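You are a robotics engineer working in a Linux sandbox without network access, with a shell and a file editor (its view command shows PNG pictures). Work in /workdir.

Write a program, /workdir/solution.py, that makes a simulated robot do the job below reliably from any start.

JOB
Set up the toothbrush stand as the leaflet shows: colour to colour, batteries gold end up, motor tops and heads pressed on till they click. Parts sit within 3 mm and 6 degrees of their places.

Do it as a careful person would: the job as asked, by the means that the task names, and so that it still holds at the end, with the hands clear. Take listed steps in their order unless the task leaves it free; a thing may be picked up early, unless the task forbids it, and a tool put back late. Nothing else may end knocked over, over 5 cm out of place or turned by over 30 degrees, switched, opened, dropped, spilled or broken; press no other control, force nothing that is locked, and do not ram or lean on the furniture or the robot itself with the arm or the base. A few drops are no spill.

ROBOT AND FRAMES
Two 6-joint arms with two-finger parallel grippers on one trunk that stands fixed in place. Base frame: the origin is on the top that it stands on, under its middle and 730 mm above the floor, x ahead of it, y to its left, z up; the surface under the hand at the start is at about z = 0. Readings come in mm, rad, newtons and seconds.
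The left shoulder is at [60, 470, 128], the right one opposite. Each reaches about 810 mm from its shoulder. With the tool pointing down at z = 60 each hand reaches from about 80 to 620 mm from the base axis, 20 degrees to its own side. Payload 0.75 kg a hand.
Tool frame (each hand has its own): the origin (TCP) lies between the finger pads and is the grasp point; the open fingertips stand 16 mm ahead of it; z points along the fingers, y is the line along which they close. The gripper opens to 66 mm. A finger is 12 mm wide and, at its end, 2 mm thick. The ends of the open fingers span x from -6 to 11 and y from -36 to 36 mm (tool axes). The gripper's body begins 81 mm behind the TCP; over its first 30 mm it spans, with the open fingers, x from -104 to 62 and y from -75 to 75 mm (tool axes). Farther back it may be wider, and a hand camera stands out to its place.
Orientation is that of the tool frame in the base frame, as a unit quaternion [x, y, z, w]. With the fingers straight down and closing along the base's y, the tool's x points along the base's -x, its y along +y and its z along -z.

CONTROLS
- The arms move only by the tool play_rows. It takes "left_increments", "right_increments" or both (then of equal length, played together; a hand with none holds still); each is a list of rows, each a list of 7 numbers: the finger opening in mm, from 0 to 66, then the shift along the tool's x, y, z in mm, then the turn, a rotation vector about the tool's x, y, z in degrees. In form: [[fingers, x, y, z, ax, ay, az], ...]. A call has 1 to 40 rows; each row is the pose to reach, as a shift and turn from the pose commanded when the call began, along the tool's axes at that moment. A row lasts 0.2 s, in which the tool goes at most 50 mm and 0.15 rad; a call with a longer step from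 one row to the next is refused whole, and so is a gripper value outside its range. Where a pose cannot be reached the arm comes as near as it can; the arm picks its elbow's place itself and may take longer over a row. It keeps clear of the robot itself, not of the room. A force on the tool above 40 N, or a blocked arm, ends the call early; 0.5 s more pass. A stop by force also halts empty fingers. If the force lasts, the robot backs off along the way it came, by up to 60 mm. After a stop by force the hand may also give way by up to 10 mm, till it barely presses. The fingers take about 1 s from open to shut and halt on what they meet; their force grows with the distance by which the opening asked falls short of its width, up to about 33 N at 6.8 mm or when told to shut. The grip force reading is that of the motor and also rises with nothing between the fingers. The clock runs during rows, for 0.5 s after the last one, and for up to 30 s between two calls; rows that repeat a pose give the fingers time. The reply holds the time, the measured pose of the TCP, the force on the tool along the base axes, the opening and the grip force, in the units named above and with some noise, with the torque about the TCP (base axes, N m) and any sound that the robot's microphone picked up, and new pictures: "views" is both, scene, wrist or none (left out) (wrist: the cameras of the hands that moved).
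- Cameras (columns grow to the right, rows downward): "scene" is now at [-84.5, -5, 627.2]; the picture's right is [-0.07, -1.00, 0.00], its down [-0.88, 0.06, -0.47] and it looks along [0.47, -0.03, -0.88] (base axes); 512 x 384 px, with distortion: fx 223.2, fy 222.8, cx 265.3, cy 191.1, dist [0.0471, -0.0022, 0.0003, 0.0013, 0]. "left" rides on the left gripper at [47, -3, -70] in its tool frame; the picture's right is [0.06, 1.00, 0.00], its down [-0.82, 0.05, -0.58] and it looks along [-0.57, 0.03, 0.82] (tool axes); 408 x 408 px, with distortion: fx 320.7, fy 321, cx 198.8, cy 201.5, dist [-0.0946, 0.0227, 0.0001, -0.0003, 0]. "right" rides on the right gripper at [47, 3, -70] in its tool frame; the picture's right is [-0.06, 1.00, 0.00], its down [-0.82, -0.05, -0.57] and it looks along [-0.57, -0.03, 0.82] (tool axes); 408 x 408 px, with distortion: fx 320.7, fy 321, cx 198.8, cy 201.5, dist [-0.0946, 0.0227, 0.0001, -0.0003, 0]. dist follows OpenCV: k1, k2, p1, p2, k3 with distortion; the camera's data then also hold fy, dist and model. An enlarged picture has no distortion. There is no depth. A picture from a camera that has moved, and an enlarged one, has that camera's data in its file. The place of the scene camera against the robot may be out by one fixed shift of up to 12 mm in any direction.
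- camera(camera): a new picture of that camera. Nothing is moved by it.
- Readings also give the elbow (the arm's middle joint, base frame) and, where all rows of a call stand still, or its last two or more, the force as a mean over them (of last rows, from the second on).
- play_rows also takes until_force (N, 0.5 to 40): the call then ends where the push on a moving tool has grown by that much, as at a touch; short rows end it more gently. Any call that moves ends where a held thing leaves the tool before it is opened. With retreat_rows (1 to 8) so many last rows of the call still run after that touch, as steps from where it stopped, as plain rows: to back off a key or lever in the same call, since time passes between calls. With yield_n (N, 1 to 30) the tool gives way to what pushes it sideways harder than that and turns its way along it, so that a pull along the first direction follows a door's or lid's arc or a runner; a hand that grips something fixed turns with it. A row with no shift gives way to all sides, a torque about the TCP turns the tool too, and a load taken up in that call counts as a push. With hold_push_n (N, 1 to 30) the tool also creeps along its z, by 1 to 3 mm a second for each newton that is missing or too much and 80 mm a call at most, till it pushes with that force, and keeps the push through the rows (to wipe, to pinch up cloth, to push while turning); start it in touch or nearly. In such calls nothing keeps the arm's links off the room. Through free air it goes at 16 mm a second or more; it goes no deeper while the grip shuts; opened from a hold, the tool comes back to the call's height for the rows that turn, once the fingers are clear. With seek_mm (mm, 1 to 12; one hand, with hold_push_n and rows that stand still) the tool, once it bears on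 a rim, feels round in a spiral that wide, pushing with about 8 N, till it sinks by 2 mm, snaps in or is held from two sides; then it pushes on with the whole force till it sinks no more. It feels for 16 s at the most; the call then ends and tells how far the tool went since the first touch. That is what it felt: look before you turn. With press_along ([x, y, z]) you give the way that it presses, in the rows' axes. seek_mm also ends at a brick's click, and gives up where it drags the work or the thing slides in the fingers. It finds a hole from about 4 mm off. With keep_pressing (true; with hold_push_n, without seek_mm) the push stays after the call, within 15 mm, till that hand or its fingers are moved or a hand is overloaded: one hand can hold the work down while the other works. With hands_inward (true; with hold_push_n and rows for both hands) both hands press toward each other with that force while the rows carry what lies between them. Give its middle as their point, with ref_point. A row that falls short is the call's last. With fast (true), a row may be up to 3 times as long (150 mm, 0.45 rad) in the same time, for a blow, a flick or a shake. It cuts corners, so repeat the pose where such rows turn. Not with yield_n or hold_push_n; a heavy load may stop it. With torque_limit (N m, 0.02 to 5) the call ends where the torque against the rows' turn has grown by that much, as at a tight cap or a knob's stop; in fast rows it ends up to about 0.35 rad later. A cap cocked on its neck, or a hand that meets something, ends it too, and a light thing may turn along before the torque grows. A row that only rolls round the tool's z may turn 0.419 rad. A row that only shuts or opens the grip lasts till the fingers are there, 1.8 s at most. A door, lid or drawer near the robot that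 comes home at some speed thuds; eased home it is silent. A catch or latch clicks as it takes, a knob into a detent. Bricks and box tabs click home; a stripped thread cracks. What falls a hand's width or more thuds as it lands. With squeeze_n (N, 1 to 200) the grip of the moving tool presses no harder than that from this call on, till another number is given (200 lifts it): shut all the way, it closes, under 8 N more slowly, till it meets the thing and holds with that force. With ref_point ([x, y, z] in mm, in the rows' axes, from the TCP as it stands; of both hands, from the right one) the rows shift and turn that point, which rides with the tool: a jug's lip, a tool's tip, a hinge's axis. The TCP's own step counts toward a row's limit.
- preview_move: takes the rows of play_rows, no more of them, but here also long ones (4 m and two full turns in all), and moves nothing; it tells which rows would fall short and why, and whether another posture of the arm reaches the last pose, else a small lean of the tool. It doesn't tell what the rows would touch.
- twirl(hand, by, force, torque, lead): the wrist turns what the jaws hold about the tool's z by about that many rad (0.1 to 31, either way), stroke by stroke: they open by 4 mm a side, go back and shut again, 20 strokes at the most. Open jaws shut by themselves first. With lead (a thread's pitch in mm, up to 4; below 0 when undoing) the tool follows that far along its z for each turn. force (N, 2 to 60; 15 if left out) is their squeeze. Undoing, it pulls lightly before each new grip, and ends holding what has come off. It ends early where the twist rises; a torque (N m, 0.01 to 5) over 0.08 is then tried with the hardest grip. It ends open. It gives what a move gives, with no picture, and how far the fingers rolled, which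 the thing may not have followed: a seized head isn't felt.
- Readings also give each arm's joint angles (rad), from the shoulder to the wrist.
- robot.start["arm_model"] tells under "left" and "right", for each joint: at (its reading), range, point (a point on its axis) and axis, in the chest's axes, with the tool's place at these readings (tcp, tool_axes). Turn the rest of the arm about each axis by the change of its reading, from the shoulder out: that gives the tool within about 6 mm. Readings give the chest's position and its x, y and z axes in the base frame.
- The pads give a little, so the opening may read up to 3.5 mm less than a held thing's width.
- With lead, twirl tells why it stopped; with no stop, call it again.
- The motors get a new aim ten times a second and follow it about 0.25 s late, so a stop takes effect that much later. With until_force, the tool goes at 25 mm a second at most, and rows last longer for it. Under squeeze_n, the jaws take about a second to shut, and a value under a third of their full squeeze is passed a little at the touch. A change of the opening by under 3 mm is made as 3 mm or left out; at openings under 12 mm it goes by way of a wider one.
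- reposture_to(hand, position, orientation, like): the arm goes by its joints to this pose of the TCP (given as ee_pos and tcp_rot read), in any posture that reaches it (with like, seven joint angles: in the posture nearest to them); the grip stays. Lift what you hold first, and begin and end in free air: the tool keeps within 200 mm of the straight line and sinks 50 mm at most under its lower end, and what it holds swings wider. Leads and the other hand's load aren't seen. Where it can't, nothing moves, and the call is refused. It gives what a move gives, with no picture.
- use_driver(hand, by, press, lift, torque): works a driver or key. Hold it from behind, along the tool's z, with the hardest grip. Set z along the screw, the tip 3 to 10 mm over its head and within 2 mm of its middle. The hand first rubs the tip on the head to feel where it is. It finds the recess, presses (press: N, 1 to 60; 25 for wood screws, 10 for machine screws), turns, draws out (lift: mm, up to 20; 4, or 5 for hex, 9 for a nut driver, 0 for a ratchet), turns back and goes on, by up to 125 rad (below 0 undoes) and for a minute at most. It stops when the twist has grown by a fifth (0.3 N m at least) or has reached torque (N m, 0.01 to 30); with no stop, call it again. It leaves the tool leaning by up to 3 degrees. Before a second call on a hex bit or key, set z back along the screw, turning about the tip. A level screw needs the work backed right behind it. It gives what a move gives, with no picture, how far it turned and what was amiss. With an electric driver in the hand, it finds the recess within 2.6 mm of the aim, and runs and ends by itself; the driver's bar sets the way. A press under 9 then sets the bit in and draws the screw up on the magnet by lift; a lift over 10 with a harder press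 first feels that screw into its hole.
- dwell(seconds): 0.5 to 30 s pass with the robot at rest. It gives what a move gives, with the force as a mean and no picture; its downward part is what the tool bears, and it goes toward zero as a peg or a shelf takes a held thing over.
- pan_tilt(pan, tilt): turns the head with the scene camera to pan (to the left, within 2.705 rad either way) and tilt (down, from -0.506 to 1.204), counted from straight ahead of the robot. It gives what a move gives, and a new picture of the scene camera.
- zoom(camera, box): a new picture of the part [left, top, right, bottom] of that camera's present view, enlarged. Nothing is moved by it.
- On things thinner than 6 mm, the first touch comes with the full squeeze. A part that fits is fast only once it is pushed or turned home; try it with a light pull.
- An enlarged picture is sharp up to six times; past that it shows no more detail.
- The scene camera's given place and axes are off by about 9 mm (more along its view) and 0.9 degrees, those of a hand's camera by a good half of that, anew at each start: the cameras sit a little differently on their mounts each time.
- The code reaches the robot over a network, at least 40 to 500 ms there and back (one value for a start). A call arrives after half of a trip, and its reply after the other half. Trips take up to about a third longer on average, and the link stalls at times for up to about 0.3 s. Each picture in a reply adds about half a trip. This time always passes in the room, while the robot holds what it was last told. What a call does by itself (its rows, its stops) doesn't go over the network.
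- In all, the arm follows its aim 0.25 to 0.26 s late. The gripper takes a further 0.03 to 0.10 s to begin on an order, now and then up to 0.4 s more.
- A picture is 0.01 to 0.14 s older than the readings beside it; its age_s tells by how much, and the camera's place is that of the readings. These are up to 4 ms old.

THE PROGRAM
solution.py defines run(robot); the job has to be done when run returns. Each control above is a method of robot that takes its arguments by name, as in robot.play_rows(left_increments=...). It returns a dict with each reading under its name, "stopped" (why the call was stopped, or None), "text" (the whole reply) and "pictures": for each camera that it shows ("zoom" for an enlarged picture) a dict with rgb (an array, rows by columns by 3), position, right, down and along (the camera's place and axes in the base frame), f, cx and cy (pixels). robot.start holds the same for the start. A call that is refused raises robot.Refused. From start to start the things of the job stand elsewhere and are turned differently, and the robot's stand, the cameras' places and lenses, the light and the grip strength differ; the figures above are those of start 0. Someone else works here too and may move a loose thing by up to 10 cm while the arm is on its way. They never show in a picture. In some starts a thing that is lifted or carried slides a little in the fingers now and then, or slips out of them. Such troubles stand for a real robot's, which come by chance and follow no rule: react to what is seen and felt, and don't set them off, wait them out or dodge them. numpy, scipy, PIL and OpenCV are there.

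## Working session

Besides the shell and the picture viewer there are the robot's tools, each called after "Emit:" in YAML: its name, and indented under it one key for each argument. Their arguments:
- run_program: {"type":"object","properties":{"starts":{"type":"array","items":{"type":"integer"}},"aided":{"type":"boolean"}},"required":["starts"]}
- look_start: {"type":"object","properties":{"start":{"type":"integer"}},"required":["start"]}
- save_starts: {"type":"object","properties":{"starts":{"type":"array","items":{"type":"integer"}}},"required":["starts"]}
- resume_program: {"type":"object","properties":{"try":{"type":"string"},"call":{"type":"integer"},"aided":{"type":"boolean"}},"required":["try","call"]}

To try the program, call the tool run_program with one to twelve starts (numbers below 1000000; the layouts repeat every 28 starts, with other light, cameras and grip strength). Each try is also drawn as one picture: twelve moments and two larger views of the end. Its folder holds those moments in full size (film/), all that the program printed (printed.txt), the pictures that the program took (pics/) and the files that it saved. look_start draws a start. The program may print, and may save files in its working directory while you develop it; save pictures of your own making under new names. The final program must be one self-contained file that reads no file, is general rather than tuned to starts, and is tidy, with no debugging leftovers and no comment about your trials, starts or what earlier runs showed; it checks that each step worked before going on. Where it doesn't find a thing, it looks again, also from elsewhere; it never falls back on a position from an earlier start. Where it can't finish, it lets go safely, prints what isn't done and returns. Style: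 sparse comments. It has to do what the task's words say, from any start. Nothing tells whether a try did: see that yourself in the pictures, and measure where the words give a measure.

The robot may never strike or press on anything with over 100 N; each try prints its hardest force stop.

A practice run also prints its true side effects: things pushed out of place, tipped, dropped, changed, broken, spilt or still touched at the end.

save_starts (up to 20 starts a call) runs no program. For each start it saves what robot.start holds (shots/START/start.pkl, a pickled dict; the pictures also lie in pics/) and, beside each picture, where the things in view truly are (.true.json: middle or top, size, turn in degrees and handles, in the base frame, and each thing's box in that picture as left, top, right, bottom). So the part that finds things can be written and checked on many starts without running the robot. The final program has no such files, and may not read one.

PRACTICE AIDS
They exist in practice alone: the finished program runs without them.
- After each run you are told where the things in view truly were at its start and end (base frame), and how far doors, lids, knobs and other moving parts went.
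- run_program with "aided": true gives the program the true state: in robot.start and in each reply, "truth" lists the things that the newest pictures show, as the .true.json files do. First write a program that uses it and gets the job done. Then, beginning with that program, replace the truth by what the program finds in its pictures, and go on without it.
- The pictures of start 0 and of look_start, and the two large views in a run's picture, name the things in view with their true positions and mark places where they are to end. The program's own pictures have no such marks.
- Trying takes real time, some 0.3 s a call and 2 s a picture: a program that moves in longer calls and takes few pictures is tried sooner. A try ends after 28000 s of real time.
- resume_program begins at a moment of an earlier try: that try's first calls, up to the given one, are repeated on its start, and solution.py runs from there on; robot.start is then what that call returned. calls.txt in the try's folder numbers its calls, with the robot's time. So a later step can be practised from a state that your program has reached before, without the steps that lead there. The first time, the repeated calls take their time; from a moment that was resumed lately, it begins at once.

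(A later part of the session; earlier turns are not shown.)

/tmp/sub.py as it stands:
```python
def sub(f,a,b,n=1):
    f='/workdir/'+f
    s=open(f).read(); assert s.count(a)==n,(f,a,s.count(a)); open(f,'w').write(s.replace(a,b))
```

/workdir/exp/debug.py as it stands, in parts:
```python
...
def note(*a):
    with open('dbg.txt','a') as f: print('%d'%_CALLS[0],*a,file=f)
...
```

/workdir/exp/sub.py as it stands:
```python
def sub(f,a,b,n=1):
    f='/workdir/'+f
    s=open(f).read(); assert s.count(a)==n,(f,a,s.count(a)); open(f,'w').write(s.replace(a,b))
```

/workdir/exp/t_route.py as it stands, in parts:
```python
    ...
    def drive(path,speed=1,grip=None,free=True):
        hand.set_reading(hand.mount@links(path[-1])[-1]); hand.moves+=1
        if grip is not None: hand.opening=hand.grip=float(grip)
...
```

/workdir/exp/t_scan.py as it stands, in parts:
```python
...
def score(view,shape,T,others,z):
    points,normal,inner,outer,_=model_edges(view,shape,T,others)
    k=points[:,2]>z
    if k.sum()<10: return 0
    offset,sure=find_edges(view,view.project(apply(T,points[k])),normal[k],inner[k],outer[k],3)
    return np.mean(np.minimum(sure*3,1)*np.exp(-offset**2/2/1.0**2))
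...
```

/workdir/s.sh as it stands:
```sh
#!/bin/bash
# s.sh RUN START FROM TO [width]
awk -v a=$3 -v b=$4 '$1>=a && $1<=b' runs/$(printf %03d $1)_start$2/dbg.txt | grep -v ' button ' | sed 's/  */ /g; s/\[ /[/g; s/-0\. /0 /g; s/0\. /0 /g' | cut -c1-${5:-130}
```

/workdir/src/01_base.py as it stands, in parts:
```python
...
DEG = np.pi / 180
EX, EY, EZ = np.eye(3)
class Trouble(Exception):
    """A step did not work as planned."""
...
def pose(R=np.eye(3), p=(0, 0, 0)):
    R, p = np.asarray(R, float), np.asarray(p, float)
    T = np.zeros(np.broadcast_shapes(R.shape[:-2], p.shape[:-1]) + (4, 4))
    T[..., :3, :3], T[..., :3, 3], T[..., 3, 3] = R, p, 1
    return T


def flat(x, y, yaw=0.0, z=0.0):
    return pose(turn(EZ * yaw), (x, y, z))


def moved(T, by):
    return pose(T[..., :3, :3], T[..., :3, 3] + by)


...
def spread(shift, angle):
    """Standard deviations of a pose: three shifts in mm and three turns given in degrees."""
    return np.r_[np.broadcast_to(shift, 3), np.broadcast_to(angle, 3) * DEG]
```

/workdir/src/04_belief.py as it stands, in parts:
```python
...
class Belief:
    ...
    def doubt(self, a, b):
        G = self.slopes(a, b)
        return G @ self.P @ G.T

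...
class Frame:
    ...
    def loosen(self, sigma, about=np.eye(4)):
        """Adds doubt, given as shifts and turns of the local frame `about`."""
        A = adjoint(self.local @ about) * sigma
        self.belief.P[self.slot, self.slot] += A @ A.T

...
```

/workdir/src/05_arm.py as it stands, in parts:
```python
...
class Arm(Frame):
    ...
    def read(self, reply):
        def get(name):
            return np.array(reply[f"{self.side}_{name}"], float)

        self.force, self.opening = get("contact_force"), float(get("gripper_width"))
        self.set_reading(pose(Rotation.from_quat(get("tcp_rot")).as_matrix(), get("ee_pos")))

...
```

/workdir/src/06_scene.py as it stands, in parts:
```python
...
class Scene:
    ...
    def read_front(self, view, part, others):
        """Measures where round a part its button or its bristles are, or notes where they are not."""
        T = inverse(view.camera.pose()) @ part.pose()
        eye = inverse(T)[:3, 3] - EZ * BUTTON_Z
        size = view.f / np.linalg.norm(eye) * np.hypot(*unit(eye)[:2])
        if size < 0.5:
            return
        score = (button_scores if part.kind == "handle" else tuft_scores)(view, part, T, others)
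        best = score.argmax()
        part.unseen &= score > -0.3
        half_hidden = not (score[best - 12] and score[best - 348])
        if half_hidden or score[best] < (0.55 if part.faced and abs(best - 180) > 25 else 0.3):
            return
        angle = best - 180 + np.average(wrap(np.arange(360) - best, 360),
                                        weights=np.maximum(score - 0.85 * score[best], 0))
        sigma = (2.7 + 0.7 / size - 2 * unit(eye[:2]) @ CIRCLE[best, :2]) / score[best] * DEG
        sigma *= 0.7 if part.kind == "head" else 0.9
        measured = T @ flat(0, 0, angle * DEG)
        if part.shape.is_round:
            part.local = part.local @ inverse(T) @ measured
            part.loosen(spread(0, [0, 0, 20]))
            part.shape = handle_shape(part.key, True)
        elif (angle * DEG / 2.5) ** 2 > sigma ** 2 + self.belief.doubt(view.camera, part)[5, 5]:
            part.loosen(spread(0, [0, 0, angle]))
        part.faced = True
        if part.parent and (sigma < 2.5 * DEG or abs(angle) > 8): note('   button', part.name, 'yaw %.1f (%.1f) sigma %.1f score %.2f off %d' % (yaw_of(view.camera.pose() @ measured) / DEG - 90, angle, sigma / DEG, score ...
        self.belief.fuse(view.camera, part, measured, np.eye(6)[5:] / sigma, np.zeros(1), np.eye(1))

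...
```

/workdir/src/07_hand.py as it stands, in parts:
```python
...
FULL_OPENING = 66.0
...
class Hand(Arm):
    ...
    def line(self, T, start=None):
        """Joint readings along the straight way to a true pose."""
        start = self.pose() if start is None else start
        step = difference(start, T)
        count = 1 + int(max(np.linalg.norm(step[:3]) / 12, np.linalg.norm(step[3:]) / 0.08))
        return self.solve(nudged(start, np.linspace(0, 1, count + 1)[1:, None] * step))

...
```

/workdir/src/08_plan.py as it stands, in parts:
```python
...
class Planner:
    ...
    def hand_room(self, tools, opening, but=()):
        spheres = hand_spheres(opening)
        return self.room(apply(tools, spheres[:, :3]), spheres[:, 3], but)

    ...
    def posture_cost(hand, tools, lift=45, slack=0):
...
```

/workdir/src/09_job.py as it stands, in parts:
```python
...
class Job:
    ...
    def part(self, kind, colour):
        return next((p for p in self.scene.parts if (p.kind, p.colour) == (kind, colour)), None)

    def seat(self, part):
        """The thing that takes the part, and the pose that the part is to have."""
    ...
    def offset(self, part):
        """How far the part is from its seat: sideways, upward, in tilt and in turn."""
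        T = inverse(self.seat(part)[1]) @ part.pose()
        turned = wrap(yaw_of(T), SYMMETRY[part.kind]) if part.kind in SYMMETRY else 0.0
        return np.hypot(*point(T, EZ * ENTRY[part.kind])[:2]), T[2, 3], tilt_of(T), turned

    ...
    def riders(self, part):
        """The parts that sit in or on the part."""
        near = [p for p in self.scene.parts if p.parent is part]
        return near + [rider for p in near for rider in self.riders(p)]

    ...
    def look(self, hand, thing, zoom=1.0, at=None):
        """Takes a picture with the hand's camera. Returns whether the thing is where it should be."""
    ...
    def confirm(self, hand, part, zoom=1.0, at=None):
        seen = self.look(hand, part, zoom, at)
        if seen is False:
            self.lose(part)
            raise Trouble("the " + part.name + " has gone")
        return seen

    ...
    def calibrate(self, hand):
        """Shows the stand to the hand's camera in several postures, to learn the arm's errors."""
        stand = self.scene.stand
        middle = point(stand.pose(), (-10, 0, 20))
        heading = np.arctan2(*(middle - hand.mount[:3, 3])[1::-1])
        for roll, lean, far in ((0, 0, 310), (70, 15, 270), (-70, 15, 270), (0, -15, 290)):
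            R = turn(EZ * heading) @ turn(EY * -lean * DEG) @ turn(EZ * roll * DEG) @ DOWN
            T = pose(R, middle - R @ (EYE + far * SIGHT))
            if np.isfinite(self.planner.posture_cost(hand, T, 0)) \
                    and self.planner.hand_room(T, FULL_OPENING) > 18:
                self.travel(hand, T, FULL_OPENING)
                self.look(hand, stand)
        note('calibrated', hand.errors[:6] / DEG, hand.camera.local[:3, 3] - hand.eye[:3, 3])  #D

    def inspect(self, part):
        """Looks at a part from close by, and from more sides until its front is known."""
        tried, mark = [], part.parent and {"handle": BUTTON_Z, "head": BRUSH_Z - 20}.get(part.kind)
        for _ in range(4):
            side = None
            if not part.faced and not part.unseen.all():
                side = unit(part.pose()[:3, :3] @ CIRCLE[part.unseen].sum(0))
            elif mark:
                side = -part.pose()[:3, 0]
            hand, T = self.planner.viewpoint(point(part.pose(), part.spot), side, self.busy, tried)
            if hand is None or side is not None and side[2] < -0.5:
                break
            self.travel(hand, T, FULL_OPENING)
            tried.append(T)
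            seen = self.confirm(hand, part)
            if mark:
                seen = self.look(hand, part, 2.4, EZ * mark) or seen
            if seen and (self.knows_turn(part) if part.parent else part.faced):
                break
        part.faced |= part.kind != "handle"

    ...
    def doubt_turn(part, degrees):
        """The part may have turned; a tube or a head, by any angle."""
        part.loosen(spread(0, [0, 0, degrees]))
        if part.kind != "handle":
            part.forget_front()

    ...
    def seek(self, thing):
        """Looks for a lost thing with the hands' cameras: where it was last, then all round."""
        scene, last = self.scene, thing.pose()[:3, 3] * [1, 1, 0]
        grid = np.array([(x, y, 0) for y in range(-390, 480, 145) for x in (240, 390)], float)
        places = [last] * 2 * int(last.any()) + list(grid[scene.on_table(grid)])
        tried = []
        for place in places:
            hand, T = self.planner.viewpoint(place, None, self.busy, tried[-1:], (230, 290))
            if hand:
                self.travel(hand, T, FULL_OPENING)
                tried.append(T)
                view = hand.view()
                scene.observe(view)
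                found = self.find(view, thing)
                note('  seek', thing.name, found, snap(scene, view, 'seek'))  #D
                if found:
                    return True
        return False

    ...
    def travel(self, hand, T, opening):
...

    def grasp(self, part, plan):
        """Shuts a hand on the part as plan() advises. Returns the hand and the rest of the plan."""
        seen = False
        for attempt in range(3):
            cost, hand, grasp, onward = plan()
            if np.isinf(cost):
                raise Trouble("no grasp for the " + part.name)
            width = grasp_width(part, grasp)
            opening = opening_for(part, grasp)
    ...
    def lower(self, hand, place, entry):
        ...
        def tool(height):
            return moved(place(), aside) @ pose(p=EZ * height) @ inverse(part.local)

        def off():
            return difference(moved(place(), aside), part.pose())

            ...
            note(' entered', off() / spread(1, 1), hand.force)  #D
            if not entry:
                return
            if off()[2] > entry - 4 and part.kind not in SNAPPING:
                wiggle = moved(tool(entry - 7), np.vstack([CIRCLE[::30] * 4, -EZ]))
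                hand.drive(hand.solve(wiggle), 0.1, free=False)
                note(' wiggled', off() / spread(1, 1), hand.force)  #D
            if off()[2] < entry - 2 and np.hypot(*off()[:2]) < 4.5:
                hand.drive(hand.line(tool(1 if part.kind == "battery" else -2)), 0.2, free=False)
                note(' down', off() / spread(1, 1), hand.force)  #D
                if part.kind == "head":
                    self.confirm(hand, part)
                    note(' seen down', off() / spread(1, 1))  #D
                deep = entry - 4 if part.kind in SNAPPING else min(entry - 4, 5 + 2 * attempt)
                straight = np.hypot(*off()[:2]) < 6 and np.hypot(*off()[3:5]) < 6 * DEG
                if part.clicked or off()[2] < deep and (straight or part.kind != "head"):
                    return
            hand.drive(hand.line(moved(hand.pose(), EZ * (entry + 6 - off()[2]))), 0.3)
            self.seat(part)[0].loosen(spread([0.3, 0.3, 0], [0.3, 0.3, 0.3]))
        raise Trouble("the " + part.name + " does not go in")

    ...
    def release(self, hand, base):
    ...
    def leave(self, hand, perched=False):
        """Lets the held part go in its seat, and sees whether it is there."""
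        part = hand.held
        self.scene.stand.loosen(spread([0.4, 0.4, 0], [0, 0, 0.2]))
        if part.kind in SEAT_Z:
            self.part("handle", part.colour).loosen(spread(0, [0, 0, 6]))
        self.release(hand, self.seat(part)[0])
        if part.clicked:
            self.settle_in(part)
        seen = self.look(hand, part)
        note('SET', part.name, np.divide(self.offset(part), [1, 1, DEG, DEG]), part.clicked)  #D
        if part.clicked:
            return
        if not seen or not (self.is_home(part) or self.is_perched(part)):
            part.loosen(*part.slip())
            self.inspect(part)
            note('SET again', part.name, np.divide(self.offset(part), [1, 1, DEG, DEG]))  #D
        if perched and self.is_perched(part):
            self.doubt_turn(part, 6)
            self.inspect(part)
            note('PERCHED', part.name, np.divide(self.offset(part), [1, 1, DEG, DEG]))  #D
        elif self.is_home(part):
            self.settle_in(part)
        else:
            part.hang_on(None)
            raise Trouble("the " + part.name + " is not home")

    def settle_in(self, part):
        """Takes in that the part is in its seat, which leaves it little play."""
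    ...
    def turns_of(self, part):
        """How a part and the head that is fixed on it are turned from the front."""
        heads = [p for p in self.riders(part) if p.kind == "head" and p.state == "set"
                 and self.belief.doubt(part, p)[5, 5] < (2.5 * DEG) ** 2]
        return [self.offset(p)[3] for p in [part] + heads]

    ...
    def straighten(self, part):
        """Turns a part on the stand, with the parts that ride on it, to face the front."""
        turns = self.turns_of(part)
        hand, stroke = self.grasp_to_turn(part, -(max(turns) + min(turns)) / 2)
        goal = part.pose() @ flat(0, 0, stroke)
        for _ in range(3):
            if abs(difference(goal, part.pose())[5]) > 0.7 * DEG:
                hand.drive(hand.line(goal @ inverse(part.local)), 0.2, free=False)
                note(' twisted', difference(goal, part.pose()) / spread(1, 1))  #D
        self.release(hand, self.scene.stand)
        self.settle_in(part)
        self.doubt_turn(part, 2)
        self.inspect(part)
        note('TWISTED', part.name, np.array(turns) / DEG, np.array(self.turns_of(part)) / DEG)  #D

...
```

```bash
cd /workdir && ./s.sh 31 33 880 912 150 | grep -v button; echo; ./s.sh 31 40 730 745 150 | grep -v button; echo; ./s.sh 31 40 552 582 150;  cat src/08_plan.py | sed -n 215,362p
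```

```text
882 v280 True d [0.2 1.6 0.4 0.4 -0.6 0.1] cam 1.1 n8 
883 v281 True d [0.2 0.1 -0.3 0 0.1 -0.3] cam 0.2 n4 
883 TWISTED red handle [1. 4.1] [-1.7 1. ]
883 ===== green handle 1600s
883 plan green handle cost 2.6 left tilt -40 at 70 room 5.5
883 hover at 45
885 v282 True d [-0.5 0.2 0.6 0.1 -0.1 0 ] cam 0.8 n9 
885 plan green handle cost 2.6 left tilt -40 at 70 room 5.5
885 hover at 60
887 v283 None d [0 0.1 -0.2 0 0 0 ] cam 0.2 n7 
887 plan green handle cost 2.6 left tilt -40 at 70 room 5.5
887 hover at 60
890 v284 True d [-0.4 0.2 0.3 -0.1 0 0 ] cam 0.5 n3 
893 v285 True d [0.6 -0.2 -0.6 0 -0.1 0 ] cam 1.0 n3 
893 at grasp [-0.4 0.4 -0.6 -0.1 0.2 0.1]
894 closed 25.0 want 26.0 25.9
895 twisted [0.1 -0.3 -0.1 0 0 -0.1]
897 route 50 -1.8454917794978485 [207.3 -48.1 130.9] [250 470 270.]
897 TROUBLE no free way for the left hand
898 route 50 -1.7146389931108956 [208. -49.2 172.9] [250 470 270.]
898 TROUBLE no free way for the left hand
912 survey 286 missing []
912 ===== stand 1634s
912 end stand loose [276.3 -22.1 22.2] tilt 0.1 yaw -90.7
912 end leaflet loose [557.9 -46.7 134.6] tilt 0.2 yaw -91.4
912 end board loose [288.5 238.2 9.8] tilt 0.1 yaw -90.6
912 end board loose [283. -283.8 11. ] tilt 0.1 yaw -90.8
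912 end beaker set [305.2 31.9 52.3] tilt 0.6 yaw 58.9
912 end tube set [303.5 -76.3 70.8] tilt 0.7 yaw 88.2
912 end red handle set [242.5 59.3 54.9] tilt 0.3 yaw -93.2
912 end yellow handle set [242.1 5.4 54.3] tilt 0.3 yaw -91.5
912 end green handle set [241.2 -48.9 55.2] tilt 0.2 yaw -90.7
912 end blue handle set [241. -103. 54.5] tilt 0.3 yaw -88.8
912 end red top set [242.7 59.3 122.5] tilt 0.3 yaw 57.8
912 end yellow top set [242.7 5.5 121.8] tilt 0.3 yaw -30.4
912 end green top set [241.7 -48.8 122.7] tilt 0.3 yaw -119.4
912 end blue top set [241.4 -102.9 122. ] tilt 0.3 yaw -107.4
912 end red head set [240.9 59.4 171.4] tilt 0.3 yaw -91.2
912 end yellow head set [240.9 5.4 170.8] tilt 0.2 yaw -89.1
912 end green head set [239.9 -48.7 171.6] tilt 0.1 yaw -93.3
912 end blue head set [239.5 -102.7 170.9] tilt 0.1 yaw -94.9
912 end battery set [243. 59.1 82.6] tilt 0.3 yaw 59.2
912 end battery set [242.3 5.3 81.9] tilt 1.0 yaw 14.0
912 end battery set [241.8 -49.4 82.8] tilt 0.5 yaw -192.8
912 end battery set [241.6 -103.2 82.6] tilt 0.2 yaw 45.2
912 time 1634

731 v247 True d [0 0 0 0 0 -0.1] cam 0.1 n4 
731 at grasp [-1.3 -0.2 0.5 0.2 0.1 -0.2]
732 closed 24.9 want 26.0 33.2
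733 twisted [-0.2 -0.2 0 0 -0.1 -0.4]
737 v248 True d [0.4 0 0.1 0 -0.3 -0.1] cam 0.4 n11 
738 v249 True d [0 0 0 0 0 -0.3] cam 0.1 n4 
738 TWISTED green handle [0.5 -5.6] [2.2 -3.7]
738 ===== blue handle 1270s
738 plan blue handle cost 2.1 left tilt 50 at 56 room 8.2
738 hover at 45
738 route 50 -4.760313307229794 [197.6 104.3 145.3] [200 25.2 105.6]
738 TROUBLE no free way for the left hand

552 v179 True d [0 0 0 0 -0.1 0 ] cam 0.6 n5 
552 seen down [0.5 -4.4 4.3 -1.2 -0.2 0.2]
555 v180 True d [-1.8 -0.9 -0.2 3. -1.2 0 ] cam 0.3 n8 
555 SET yellow head [2.6 3.5 2.5 0.2] False
557 v181 True d [3.7 4.4 -1. -3.6 2.7 -31.5] cam 0.7 n12 
558 v182 True d [0.4 0.5 -0.4 -0.4 0.3 -0.4] cam 0.2 n3 
560 v183 True d [-2.3 -2.5 3.3 0.7 -1. 1.2] cam 0.5 n12 
561 v184 True d [2.4 -1.5 -2.6 1.6 0.7 0.2] cam 0.4 n10 
563 v185 True d [0 -0.1 -0.3 -0.1 -0.1 -0.1] cam 0.3 n12 
564 v186 True d [0.3 0 0.1 0 0.1 0 ] cam 0.3 n10 
564 PERCHED yellow head [2.2 2.9 1.9 -30 ]
564 ===== blue handle 949s
564 plan blue handle cost 2.1 left tilt 50 at 56 room 8.2
564 hover at 60
566 v187 True d [-1.2 1.4 -0.4 -0.1 0 -0.8] cam 1.5 n8 
566 plan blue handle cost 2.0 left tilt 50 at 56 room 8.2
566 hover at 45
568 v188 True d [0.3 -0.1 0.4 -0.1 0 -0.1] cam 0.6 n6 
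568 plan blue handle cost 2.1 left tilt 50 at 56 room 8.2
568 hover at 45
570 v189 True d [-0.5 -0.1 0.1 0 0 -0.1] cam 0.5 n4 
573 v190 True d [0.3 0.1 -0.6 0 0 0.2] cam 0.7 n4 
573 at grasp [0.3 -0.1 -0.6 -0.3 -0.1 0.3]
574 closed 24.7 want 26.0 32.8
575 twisted [0.1 0.1 -0.3 0 0 -0.1]
579 v191 True d [0.1 -0.4 1.2 0 -0.7 0.1] cam 1.0 n8 
580 v192 True d [0.2 0 -0.3 0 0.2 -0.1] cam 0.4 n4 
580 TWISTED blue handle [1.5 -9. ] [4.5 -5.9]
580 ===== yellow head 981s
580 plan yellow head cost 0.4 left tilt 0 at 10 room 14.1
580 hover at 75
            poses.append(T @ TURNS)
            tables.append(np.moveaxis((costs + extra)[..., rolled], 2, 0))
            left.append(np.full(24, float(cost_left)))

        def best():
            for _ in range(3):
                held = np.array([(t + v[:, None, None, None]).min(0) for t, v in zip(tables, left)])
                for t, v in list(zip(tables, left))[1:]:
                    np.minimum(v, (t + base + held.min(0)).min((1, 2, 3)) + RELAY_COST, out=v)
            total = take + held[int(aside):].min(0, initial=np.inf)
            k, v, a = np.unravel_index(total.argmin(), take.shape)
            rest = np.concatenate([left[0] + (np.inf if aside else 0)] + left[1:])
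            return total.min(), self.scene.arms[k], grasps[v, a], (np.vstack(poses), rest)

        add(goal, insertion_cost(part, grasps), 0)
        step = 12 if part.kind == "tube" else 1 if part.kind in ("beaker", "battery", "top") else 24
        left[0][np.arange(24) % step > 0] = np.inf
        if best()[0] < RELAY_COST + 1.5:
            return best()
        spots, unknown = self.spots(part, goal), 4 * RELAY_COST if aside else np.inf
        for spot in spots:
            add(pose(p=spot), 0.3 * tilt ** 2, unknown)
        if best()[0] > 3 * RELAY_COST + aside * RELAY_COST:
            for spot, heading in itertools.product(spots[:3], TURNS[::3]):
                add(lying(part, heading, spot), 1.0, unknown + RELAY_COST)
        return best()

    def way_out(self, T, opening, but=()):
        """The direction in which the open hand comes free best: back along the fingers, or up."""
        ways = unit(np.array([-T[:3, 2], EZ - T[:3, 2], EZ]))
        tools = moved(T, ways[:, None] * np.arange(8, 50, 8)[:, None])
        room = self.hand_room(tools, opening, but).min(1).clip(None, 6) - [0, 0.5, 1]
        room -= 20 * np.isinf([self.posture_cost(hand, tools[:, -1], 0) for hand in self.scene.arms]).all(0)
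        return ways[room.argmax()]

    def hover(self, hand, T, way, opening):
        """The pose on the way to the grasp T for a first look, before the fingers are round anything."""
        tools = moved(T, way * np.arange(45, 95, 15)[:, None])
        merit = self.hand_room(tools, opening).clip(None, 11) - np.arange(len(tools))
        return tools[np.argmax(merit - 30 * np.isinf(self.posture_cost(hand, tools, 0)))]

    def clearing(self, hand, T, opening, other):
        """The nearest pose on the way out from T where the hand may rise and change its opening."""
        ways = unit(np.array([-T[:3, 2], EZ - T[:3, 2], EZ]))
        openings = np.unique(np.linspace(opening, other, 4).round())

        def headroom(tools):
            above = moved(tools[..., None, :, :], EZ * np.arange(0, 130, 16)[:, None])
            return np.min([self.hand_room(above, width).min(-1) for width in openings], 0)

        if headroom(T) > 4:
            return T
        far = np.arange(0, 150, 10)
        tools = moved(T, ways[:, None] * far[:, None])
        passing = np.minimum.accumulate(self.hand_room(tools, round(opening)), 1)
        merit = headroom(tools).clip(-6, 6) + 4 * passing.clip(None, 2) - far / 50 \
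            - 30 * (far > 0) * np.isinf(self.posture_cost(hand, tools, 0, 3))
        return tools[np.unravel_index(merit.argmax(), merit.shape)]

    def carried(self, hand, opening):
        """The spheres of the hand, as it is and at another opening, and of what it holds."""
        spheres = np.unique(np.vstack([hand_spheres(round(width)) for width in (hand.opening, opening)]), axis=0)
        if hand.held:
            beads, radii = hand.held.beads()
            spheres = np.vstack([spheres, np.c_[apply(hand.held.local, beads), radii * 1.2 + 1]])
        return spheres

    def route(self, hand, T, opening):
        """Joint readings for a way to the tool pose T that keeps clear of everything."""
        spheres, start = self.carried(hand, opening), hand.pose()

        def raised(T, lift):
            T = moved(T, EZ * lift)
            x, y, z = point(T, -EZ * HAND) - hand.mount[:3, 3]
            excess = np.hypot(x, y) - np.sqrt(max(578 ** 2 - z * z, 1))
            return moved(T, -unit(np.array([x, y, 0])) * max(excess, 0)) if lift else T

        def between(a, b, detour):
            stops = [a] + [np.r_[aloft[:3], q[3:]] for q in (a, b) if detour] + [b]
            return np.vstack([np.linspace(q, r, 2 + int(np.abs(r - q).max() / 0.03))[1:]
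                              for q, r in zip(stops, stops[1:])])

        ways, aloft = [], hand.solve(pose(DOWN, (280, hand.sign * 220, 250)))
        heights = (0, 30, 70, 120, 180)
        for detour, *lifts in sorted(itertools.product((0, 400), heights, heights), key=sum):
            if detour and any(ample > -8 and least > -0.5 for ample, least, _ in ways):
                break
            a, b = raised(start, lifts[0]), raised(T, lifts[1])
            path = np.vstack([hand.line(a), between(hand.solve(a), hand.solve(b), detour), hand.line(T, b)])
            path = np.vstack([hand.q, np.clip(path, LOW + 2 * DEG, HIGH - 2 * DEG)])
            if np.abs(np.diff(path, axis=0)).max() > 0.5:
                continue
            frames = [hand.parent.pose() @ F for F in links(path + hand.offset())]
            points = apply(frames[-1], spheres[:, :3])
            room = self.room(points, spheres[:, 3], [hand.held])
            room = np.minimum(room, self.room(apply(frames[2], EX * [[150], [200], [250]]), 38, [hand.held]))
            gone = np.r_[0, np.cumsum(np.linalg.norm(np.diff(points, axis=0), axis=2).max(1))]
            need = np.minimum(room[0] + 0.15 * (gone - 30).clip(0), room[-1] + 0.15 * (gone[-1] - gone - 30).clip(0))
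            ways.append(((room - need.clip(None, 16)).min(), (room - need.clip(None, 2)).min(), path))
            if ways[-1][0] > -1:
                return path
        _, least, path = max(ways, key=lambda way: way[0] + 3 * min(way[1], 0), default=(0, -9, None))
        if least < -1.5:
            note('route', len(ways), least, start[:3, 3], T[:3, 3])  #D
            raise Trouble("no free way for the " + hand.side + " hand")
        return path

    def viewpoint(self, at, side=None, busy=None, shunned=(), ranges=(165, 210)):
        """A hand and a tool pose from which its camera sees a point, if given from that side."""
        best = np.inf, None, None
        around, tilt, far = (v.ravel() for v in np.meshgrid(
            np.arange(24) * 15 * DEG, np.array([10, -5, -20]) * DEG, ranges))
        R = about(EZ, around) @ about(EY, tilt) @ DOWN
        sight = R @ SIGHT
        tools = pose(R, at - sight * far[:, None] - R @ EYE)
        room = self.hand_room(tools, FULL_OPENING)
        cost = np.where(room > 15, far / 200, np.inf)
        steps = at - sight[:, None] * np.arange(35, 140, 8)[:, None]
        cost += 3 * (self.room(steps, 0, self.scene.boards) < 8)
        if side is not None:
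            cost += 6 * (1 + unit(sight * [1, 1, 0]) @ side) + 3 * (1 + sight @ side)
        for T in shunned:
            cost += 5 * np.maximum(unit(sight * [1, 1, 0]) @ unit(T[:3, :3] @ SIGHT * [1, 1, 0]) - 0.5, 0)
        for hand in self.scene.arms:
            costs = cost + self.posture_cost(hand, tools, 0) + 0.2 * (hand is not busy)
            if costs.min() < best[0]:
                best = costs.min(), hand, tools[costs.argmin()]
        return best[1:]


def lying(part, heading, spot):
    """The pose of a part that lies on its side at a spot."""
    T = heading @ pose(turn(EY * (np.pi / 2 - 0.053 * (part.kind == "beaker"))))
    return moved(T, spot + EZ * np.interp(part.shape.middle[2], *part.girth.T)
                 - T[:3, :3] @ part.shape.middle)


def insertion_cost(part, grasps):
    """A tool that is near the part's axis pushes straight, and its camera has to see the seat."""
    tilt = np.arctan2(grasps[..., 2, 0], -grasps[..., 2, 2])
    cost = (tilt / (30 * DEG)) ** 2 * {"top": 2.5, "head": 1.5}.get(part.kind, 0.6)
    x, _, z = np.moveaxis(point(inverse(grasps), -6 * EZ) - EYE, -1, 0)
    cost += (np.maximum(np.abs(np.arctan2(-x, z) - 35 * DEG) - 22 * DEG, 0) / (4 * DEG)) ** 2
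    if part.kind == "handle":
        cost += 0.6 * (1 + unit(point(grasps, EYE)[..., :2])[..., 0])
    if part.kind == "top":
        cost += np.where(point(grasps, PAD)[..., 2] > 35, np.inf, 0)
    return cost + 3 * np.maximum(tilt, 0)
```

```bash
cd /workdir && grep -n "blue head\|=====" runs/031_start40/dbg.txt | sed -n '/blue head/,$p' | cut -c1-140 | sed -n 1,60p | grep "button\|SET\|PERCH\|=====" ; grep -h "yellow head" runs/031_start44/dbg.txt | grep "button\|SET\|PERCH" | cut -c1-120; grep -h REVIEW runs/031_start*/dbg.txt | sed "s/'//g; s/handle/H/g" | cut -c1-250
```

```text
391:429 ===== blue head 686s
411:450 SET blue head [ 0.9  2.8  1.4 -0.4] False
412:453    button blue head yaw -91.4 (-0.9) sigma 1.6 score 0.47 off -2
417:454    button blue head yaw -91.4 (-0.0) sigma 0.8 score 0.76 off -1
419:454 PERCHED blue head [ 3.1  1.9  2.9 -1.9]
420:454 ===== blue head 734s
436:473    button blue head yaw -107.9 (-16.5) sigma 4.4 score 0.31 off 49
438:473 SET blue head [  0.1  -0.2   0.2 -17.3] True
439:473 ===== green head 763s
470:500 ===== green head 818s
488:518 ===== yellow head 847s
533:564 ===== blue handle 949s
557:580 ===== yellow head 981s
581:601 ===== yellow head 1021s
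599:618 ===== red head 1057s
627:648 ===== red head 1111s
643:663 ===== stand 1139s
646:676    button blue head yaw -86.1 (7.5) sigma 1.2 score 0.74 off -4
654:676    button blue head yaw -86.5 (-0.2) sigma 1.2 score 0.73 off -5
690:705    button blue head yaw -83.8 (2.4) sigma 1.3 score 0.71 off 2
699:708    button blue head yaw -84.9 (-0.6) sigma 2.3 score 0.64 off 51
702:711    button blue head yaw -85.4 (-0.9) sigma 1.3 score 0.62 off 8
709:712 ===== red handle 1230s
730:725 ===== green handle 1247s
754:738 ===== blue handle 1270s
761:752    button blue head yaw -84.5 (0.3) sigma 1.2 score 0.73 off -1
768:752 ===== blue handle 1285s
772:754    button blue head yaw -85.2 (-0.4) sigma 1.6 score 0.56 off -28
794:768 ===== stand 1312s
666 SET yellow head [ 0.7  1.7  0.3 -0.9] False
668    button yellow head yaw -92.9 (-2.2) sigma 1.0 score 0.75 off 2
669    button yellow head yaw -92.5 (0.3) sigma 0.8 score 0.75 off 3
669 PERCHED yellow head [ 0.4  3.9  0.8 -1.6]
674    button yellow head yaw -67.5 (25.3) sigma 3.1 score 0.41 off -56
689 SET yellow head [ 0.2  0.   0.3 22.4] True
826    button yellow head yaw -95.2 (-22.3) sigma 1.2 score 0.74 off 3
826    button yellow head yaw -95.2 (-0.2) sigma 1.2 score 0.75 off 4
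840    button yellow head yaw -93.3 (1.5) sigma 2.2 score 0.60 off 51
844    button yellow head yaw -92.4 (1.8) sigma 1.1 score 0.72 off -2
845    button yellow head yaw -91.9 (1.3) sigma 0.8 score 0.74 off -1
602 REVIEW [(tube, -1.1, 0.8), (red H, -0.1, 0.8), (yellow H, -1.1, 1.0), (green H, -2.1, 0.8), (blue H, 3.3, 1.4)]
867 REVIEW [(tube, -1.2, 0.6), (red H, 1.0, 0.7), (yellow H, -1.0, 0.8), (green H, -2.7, 0.7), (blue H, 2.2, 0.8), (red head, 4.1, 0.5), (yellow head, 2.0, 0.5), (green head, -4.4, 0.7), (blue head, -4.2, 0.7)]
486 REVIEW [(tube, 0.1, 0.8), (red H, 0.7, 0.7), (yellow H, -1.1, 1.0), (green H, -1.5, 0.7), (blue H, -6.4, 1.2)]
777 REVIEW [(tube, 0.6, 0.7), (red H, 1.6, 0.6), (yellow H, -0.5, 0.7), (green H, -1.2, 0.6), (blue H, 0.1, 1.0), (red head, 1.6, 0.5), (yellow head, -0.4, 0.5), (green head, -1.8, 0.8), (blue head, -1.4, 0.7)]
415 REVIEW [(tube, -6.8, 0.8), (red H, -0.5, 0.7), (yellow H, 3.2, 1.1), (green H, 0.7, 0.8), (blue H, -0.9, 1.4)]
712 REVIEW [(tube, 0.8, 0.7), (red H, 0.8, 0.7), (yellow H, 3.3, 0.7), (green H, 0.5, 0.7), (blue H, 4.3, 0.9), (red head, 3.9, 0.4), (yellow head, -0.7, 0.6), (green head, -5.6, 0.8), (blue head, 4.6, 0.7)]
484 REVIEW [(tube, 5.5, 0.8), (red H, -0.3, 0.8), (yellow H, -1.2, 1.0), (green H, 0.3, 0.8), (blue H, -0.4, 1.2)]
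767 REVIEW [(tube, 32.0, 3.8), (red H, -0.2, 4.1), (yellow H, -0.8, 0.5), (green H, 0.3, 0.6), (blue H, -0.5, 0.8), (red head, -29.9, 4.5), (yellow head, -0.2, 0.6), (green head, 2.0, 0.7), (blue head, -0.4, 0.8)]
992 REVIEW [(tube, -1.6, 0.6), (red H, -0.2, 5.7), (yellow H, -1.2, 0.5), (green H, -0.0, 0.6), (blue H, -0.4, 0.9), (red head, -30.0, 6.4), (yellow head, 0.5, 0.6), (green head, 2.4, 0.7), (blue head, 0.2, 0.6)]
540 REVIEW [(tube, 5.5, 0.7), (red H, 0.6, 0.7), (yellow H, 0.2, 1.0), (green H, 0.3, 0.8), (blue H, 1.7, 1.1)]
844 REVIEW [(tube, 1.7, 0.5), (red H, 1.0, 0.6), (yellow H, 1.8, 0.7), (green H, -0.9, 0.6), (blue H, 0.7, 0.7), (red head, 1.6, 0.7), (yellow head, 1.9, 0.7), (green head, -1.3, 0.6), (blue head, 0.4, 0.6)]
599 REVIEW [(tube, -0.3, 0.7), (red H, -0.4, 0.8), (yellow H, -1.1, 1.1), (green H, -1.2, 0.7), (blue H, 0.5, 1.3)]
857 REVIEW [(tube, 0.6, 0.6), (red H, 1.1, 0.7), (yellow H, -1.0, 0.8), (green H, 1.7, 0.6), (blue H, -0.5, 0.7), (red head, 2.0, 0.8), (yellow head, -1.5, 0.6), (green head, -0.7, 0.7), (blue head, -3.1, 0.7)]
```

```bash
cd /workdir && cat > /tmp/ed.py <<'E'
exec(open('exp/sub.py').read())
J='src/09_job.py'
sub(J,'''tool(1 if part.kind == "battery" else -2)''','''tool(1 if part.kind in ("battery", "head") else -2)''')
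sub(J,'''                straight = np.hypot(*off()[:2]) < 6 and np.hypot(*off()[3:5]) < 6 * DEG
                if part.clicked or off()[2] < deep and (straight or part.kind != "head"):''','''                straight = np.hypot(*off()[:2]) < 7.5 and np.hypot(*off()[3:5]) < 6 * DEG
                if part.clicked or off()[2] < deep and (straight or part.kind != "head" or attempt > 2):''')
sub(J,'''                self.release(hand, self.seat(part)[0])
                self.settle_in(part)
            hand.drive(hand.line(moved(hand.pose(), EZ * 45)), 0.4)''','''                self.release(hand, self.seat(part)[0])
                if self.offset(part)[0] < 10:
                    self.settle_in(part)
            hand.drive(hand.line(moved(hand.pose(), EZ * 45)), 0.4)''')
sub(J,'''            self.travel(hand, T, FULL_OPENING)
            tried.append(T)
            seen = self.confirm(hand, part)
''','''            tried.append(T)
            if not self.go_to_look(hand, T):
                continue
            seen = self.confirm(hand, part)
''')
sub(J,'''            if hand:
                self.travel(hand, T, FULL_OPENING)
                tried.append(T)''','''            if hand and self.go_to_look(hand, T):
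                tried.append(T)''')
sub(J,'''            if np.isfinite(self.planner.posture_cost(hand, T, 0)) \\
                    and self.planner.hand_room(T, FULL_OPENING) > 18:
                self.travel(hand, T, FULL_OPENING)
                self.look(hand, stand)''','''            if np.isfinite(self.planner.posture_cost(hand, T, 0)) \\
                    and self.planner.hand_room(T, FULL_OPENING) > 18 and self.go_to_look(hand, T):
                self.look(hand, stand)''')
sub(J,'''    def grasp(self, part, plan):''','''    def go_to_look(self, hand, T):
        try:
            self.travel(hand, T, FULL_OPENING)
        except Blocked:
            note('BLOCKED')  #D
            return False
        return True

    def grasp(self, part, plan):''')
sub('src/08_plan.py','raise Trouble("no free way','raise Blocked("no free way')
sub(J,'''        goal = part.pose() @ flat(0, 0, stroke)
        for _ in range(3):''','''        goal, reviewed, self.reviewed = part.pose() @ flat(0, 0, stroke), self.reviewed, None
        for _ in range(3):''')
sub(J,'''        self.doubt_turn(part, 2)
        self.inspect(part)
        note('TWISTED\'''','''        self.doubt_turn(part, 2)
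        self.inspect(part)
        self.reviewed = reviewed
        note('TWISTED\'''')
sub(J,'''        heads = [p for p in self.riders(part) if p.kind == "head" and p.state == "set"
                 and self.belief.doubt(part, p)[5, 5] < (2.5 * DEG) ** 2]''','''        heads = [p for p in self.riders(part) if p.kind == "head" and p.state == "set"
                 and self.reviewed == "end" and self.belief.doubt(part, p)[5, 5] < (2.5 * DEG) ** 2]''')
S='src/06_scene.py'
sub(S,'''            part.loosen(spread(0, [0, 0, angle]))
''','''            if part.faced and score[best] < 0.55:
                return
            part.loosen(spread(0, [0, 0, angle]))
''')
sub(S,'''score[best] < (0.55 if part.faced and abs(best - 180) > 25 else 0.3):''','''score[best] < 0.3:''')
E
python3 /tmp/ed.py; grep -n "class Trouble" -A3 src/*.py; sed -n 1,214p src/08_plan.py
```

```text
src/01_base.py:21:class Trouble(Exception):
src/01_base.py-22-    """A step did not work as planned."""
src/01_base.py-23-
src/01_base.py-24-
# Planning: grasps, places to set a part down on the way, and routes that keep clear.

TURNS = flat(0, 0, np.arange(24)[:, None] * 15 * DEG)
BODY = np.array(  # spheres (x, y, z, radius) round the rail, the cameras and the wrist
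    [(x, y, -90, 17) for x in (-20, -2, 16) for y in range(-60, 61, 20)]
    + [(51, y, -83, 17) for y in (-6, 6)] + [(34, 0, -92, 14)]
    + [(x, y, z, 20) for x, z in ((-88, -108), (-88, -122), (-64, -112), (-40, -110)) for y in (-9, 9)]
    + [(0, 0, z, 42) for z in (-125, -160, -200)], float)
GRASPS = {  # heights on the axis with their costs, bites (how far the fingers pass the axis), squeeze
    "beaker": ({62: 0, 48: 0.2, 30: 1}, (9, 6), 18),
    "tube": ({88: 0, 65: 0.2, 40: 0.5}, (8, 5.5), 20),
    "handle": ({70: 0, 58: 0.2, 42: 0.4, 15: 1}, (9, 6), 30),
    "battery": ({45: 0, 36: 1, 22: 1}, (6.5, 4.6), 25),
    "top": ({21: 0, 14: 0.2, 54: 4}, (9, 6), 33),
    "head": ({13: 0, 9: 0.5}, (6.5, 4.6), 33)}
TILTS = np.array([0] + [s * a for a in (15, 30, 40, 50, 60, 75, 90, 115, 135) for s in (-1, 1)]) * DEG
EYE, SIGHT = np.array([47.0, 0, -70]), unit(np.array([-0.33, 0, 0.94]))
GAP = 5.0
RELAY_COST = 5.0


@functools.lru_cache(64)
def hand_spheres(opening):
    """Points on the fingers and spheres round the rest of the hand, in the tool frame."""
    z = np.array([16, 11, 5, -2, -10, -18, -27, -36, -46, -58, -70])
    x0, x1, inner, outer = (np.interp(-z, [-16, 36, 50, 75], column) for column in
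                            ([-1.4, -20.2, -26, -26], [8.5, 23, 30, 32], [0, 5.1, 6.3, 6.3], [1.8, 23.3, 29, 32]))
    finger = [np.c_[x0 + (x1 - x0) * a, side * (opening / 2 + y), z, 0 * z]
              for a in (0, 0.5, 1) for y in (inner, outer) for side in (1, -1)]
    return np.vstack(finger + [BODY])


def grasp_width(part, grasps):
    """How wide the part is between the fingers, for tool poses in its frame."""
    height = point(grasps, PAD)[..., 2]
    if part.kind != "tube":
        return 2 * np.interp(height, *part.girth.T)
    thin, wide = (np.interp(height, TUBE[:, 0], TUBE[:, k]) for k in (1, 2))
    return 2 * np.hypot(thin * grasps[..., 0, 1], (wide + 1.5) * grasps[..., 1, 1])


def grasp_table(part):
    """Tool poses in the part's frame, by variant and azimuth, with their costs."""
    heights, bites, _ = GRASPS[part.kind]
    tools, costs = [], []
    for (height, cost), tilt, bite in itertools.product(heights.items(), TILTS, bites):
        depth = min((bite - 5 * abs(np.cos(tilt))) / max(abs(np.sin(tilt)), 0.01), bites[0])
        if bite == bites[0] or abs(tilt) > 35 * DEG:
            R = turn(EY * tilt) @ DOWN
            tools.append(pose(R, EZ * height - R @ [3.5, 0, 16 - max(depth, 0)]))
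            costs.append(cost + 0.7 * (bite != bites[0]))
    up = part.pose()[2, :3]
    level = np.arctan2(up[1], up[0]) if part.kind != "tube" and abs(up[2]) < 0.9 else 0
    tools = TURNS @ flat(0, 0, level) @ np.array(tools)[:, None]
    costs = np.array(costs)[:, None] + np.zeros(len(TURNS))
    across = np.abs(tools[..., 0, 1])
    tips = point(tools, PAD)[..., 2]
    sights = unit(np.array([point(tools, EYE - EZ * back) - part.spot for back in (0, 45)]))
    costs += 0.6 * np.maximum(17 - np.arccos(np.abs(sights[..., 2]).max(0)) / DEG, 0)
    if part.kind == "head":
        frontal = np.abs(unit(sights[0, ..., :2])[..., 0])
        costs += 8 * np.maximum(frontal - 0.7, 0) + 1.5 * (frontal < 0.3)
    if part.kind == "handle" and part.faced:
        costs[(across > 0.7) & (np.abs(tips - 54) < 11)] = np.inf
    if part.kind == "tube":
        costs += 2.5 * across * (tips > 45)
        costs[np.minimum(across, np.abs(tools[..., 1, 1])) > 0.1 + 0.3 * (tips < 45)] = np.inf
    for width in np.unique(grasp_width(part, tools).round()):
        at = grasp_width(part, tools).round() == width
        spheres = hand_spheres(width)
        spheres = spheres[spheres[:, 2] < -5]
        points = apply(tools[at], spheres[:, :3])
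        room = np.min([block_distance(block, points) for block in part.shape.blocks], 0) - spheres[:, 3]
        costs[at] += np.where(room.min(1) < -0.5, np.inf, 0)
    return tools, costs


def opening_for(part, grasps):
    """An opening with which the fingers pass all that the part has above the grasp."""
    width = grasp_width(part, grasps)
    across, along = np.abs(grasps[..., 0, 1]), np.abs(grasps[..., 1, 1])
    passes = np.abs(grasps[..., 2, 2]) > 0.8
    if part.kind == "head":
        width = np.maximum(width, 2 * (10.5 * across + 7 * along) * passes + 2)
    if part.kind == "tube":
        width = np.maximum(width, 43 * along * passes)
    return np.minimum(np.ceil(width / 2 + GAP) * 2, FULL_OPENING)


class Planner:
    def __init__(self, scene):
        self.scene = scene
        self.own = [post(0, z, r, at=arm.mount[:2, 3]) for arm in scene.arms
                    for z, r in ((30, 108), (190, 102))] + [post(0, 700, 58, at=(-20, 0))]
        self.shunned = []

    def room(self, points, radii, but=(), most=20.0):
        """The least distance of each row of spheres from the table and all that stands on it."""
        radii = np.broadcast_to(radii, points.shape[:-1])
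        room = np.minimum(points[..., 2] - radii + 1.5, most)
        room = np.minimum(room, self.scene.far_edge - points[..., 0] - radii)
        near = points[..., 2] - radii < 220 + most
        for thing in self.scene.known(but):
            corners = apply(thing.pose(), thing.shape.corners[::4])
            low, high = corners.min(0) - most - 5, corners.max(0) + most + 5
            at = near.copy() if thing is not self.scene.leaflet else np.ones_like(near)
            for k in range(3):
                at &= (points[..., k] + radii > low[k]) & (points[..., k] - radii < high[k])
            if at.any():
                gap = thing.distance(points[at]) - radii[at] + 1.5 * (thing in self.scene.boards)
                room[at] = np.minimum(room[at], gap - 4 * (thing is self.scene.leaflet))
        at = points[..., 0] - radii < 170 + most
        for block in self.own:
            room[at] = np.minimum(room[at], block_distance(block, points[at]) - radii[at])
        return room.min(-1)

    def hand_room(self, tools, opening, but=()):
        spheres = hand_spheres(opening)
        return self.room(apply(tools, spheres[:, :3]), spheres[:, 3], but)

    @staticmethod
    def posture_cost(hand, tools, lift=45, slack=0):
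        cost = 0
        for T in (tools, moved(tools, EZ * lift)):
            q = hand.solve(T)
            elbow, roll, pitch, spin = np.moveaxis(q[..., 2:], -1, 0)
            x, y, _ = np.moveaxis(point(T, -EZ * HAND), -1, 0)
            margin = np.minimum(np.minimum(q - LOW, HIGH - q).min(-1), pitch - 12 * DEG)
            bad = (elbow < STRETCHED + (4 - slack) / 100) | (margin < (8 - slack) * DEG) | (x < -5 * slack)
            strain = np.array([2 * (1.06 - elbow), 2 * (25 * DEG - margin), 2 * (0.7 - pitch),
                               (100 - x) / 40, (abs(y) - 560) / 25]).clip(0).sum(0)
            cost = cost + np.where(bad, np.inf, strain + 0.15 * roll ** 2 + 0.02 * spin ** 2)
        return cost

    def tool_costs(self, tools, openings, but, base=0, slack=0):
        """For each hand, the cost of having the tool at these poses; `slack` eases the limits."""
        costs = np.full((2,) + tools.shape[:-2], np.inf)
        at = np.isfinite(base + np.zeros(tools.shape[:-2])) & (tools[..., 2, 2] < 0.05 + slack / 30)
        at &= point(tools, (-30, 0, -95))[..., 2] > 40 - 2 * slack
        costs[:, at] = [self.posture_cost(hand, tools[at], slack=slack) for hand in self.scene.arms]
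        openings = np.broadcast_to(openings, at.shape)
        for opening in np.unique(openings[at]):
            at = np.isfinite(costs).any(0) & (openings == opening)
            if at.any():
                room = self.hand_room(tools[at], opening, but)
                costs[:, at] += np.where(room > 1.5 - slack, 12 / np.maximum(room, 1) ** 1.5, np.inf)
        return costs

    def spots(self, part, goal):
        """Free places on flat ground: near the part, near its goal and between the arms."""
        scene = self.scene
        grid = np.mgrid[145:471:15, -440:561:15, :1].reshape(3, -1).T.astype(float)
        grid = grid[scene.on_table(grid, 60)]
        span = part.girth[:, 1].max() + 12
        grid[:, 2] = scene.ground(grid)
        grid = grid[(scene.ground(grid, span) == scene.ground(grid, -span)) & (grid[:, 2] < PLATE_Z)]
        over = grid[:, None] + EZ * [[14], [60]]
        room = np.min([t.distance(over[:, 0] + EZ * 0).clip(0, 120) if t not in scene.boards else
                       np.min([block_distance(b, apply(inverse(t.pose()), over[:, 0]))
                               for b in t.shape.blocks[1:]], 0) + 25
                       for t in scene.known([part])] + [block_distance(b, over[:, 1]) for b in self.own], 0)
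        for spot in self.shunned[-3:]:
            room[np.linalg.norm(grid - spot, axis=1) < 70] = 0
        here, there = part.pose()[:3, 3], goal[:3, 3]
        spots = []
        for anchor in (here, (here + there) / 2, there, (200, 0, 0), (220, 120, 0), (220, -120, 0)):
            merit = np.where(room > span + 12, room.clip(0, 90), -np.inf) \
                - 0.25 * np.linalg.norm(grid - anchor, axis=1)
            if np.isfinite(merit.max()):
                spots.append(grid[merit.argmax()])
                room[np.linalg.norm(grid - spots[-1], axis=1) < 50] = 0
        return spots

    def taking_costs(self, part, grasps, base, but):
        """For each hand, the cost of these grasps of the part where it is now."""
        tools = part.pose() @ grasps
        costs = self.tool_costs(tools, opening_for(part, grasps), but, base) + base

        def apart(T):
            return np.linalg.norm(tools[..., :3, :3] - T[:3, :3], axis=(2, 3))

        costs += [0.05 * apart(hand.pose()) for hand in self.scene.arms]
        return costs + sum(3 * (apart(failed) < 0.5) for failed in part.shunned)

    def plan_twist(self, part, stroke):
        """The best grasp for turning a part where it stands, in the form that plan() gives."""
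        grasps, base = grasp_table(part)
        after = self.tool_costs(part.pose() @ stroke @ grasps, opening_for(part, grasps), [part], base)
        costs = self.taking_costs(part, grasps, base, [part]) + 0.2 * after
        if part.kind == "head":
            costs += insertion_cost(part, grasps)
        else:
            costs += 3 + 2 * grasps[..., 2, 2] + unit(point(grasps, EYE)[..., :2])[..., 0]
        k, v, a = np.unravel_index(costs.argmin(), costs.shape)
        return costs.min(), self.scene.arms[k], grasps[v, a], None

    def plan(self, part, goal, aside=False, ignore=()):
        """The cheapest way to bring the part to the goal; with `aside`, via some free place.

        Returns the cost, the hand, the grasp, and the poses to go on to, each with the cost
        that is left from there. The first of these poses are the goal's TURNS.
        """
        but = [part, *ignore]
        grasps, base = grasp_table(part)
        openings = opening_for(part, grasps)
        tilt = np.arctan2(grasps[:, 0, 2, 0], -grasps[:, 0, 2, 2])[:, None]
        take = self.taking_costs(part, grasps, base, but)
        if not np.isfinite(take).any():
            return np.inf, None, None, None
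        rolled = (np.arange(24)[:, None] + np.arange(24)) % 24
        poses, tables, left = [], [], []

        def add(T, extra, cost_left):
            costs = self.tool_costs(T @ grasps, openings, but, np.where(np.isfinite(base).any(1), 0, np.inf)[:, None])
```

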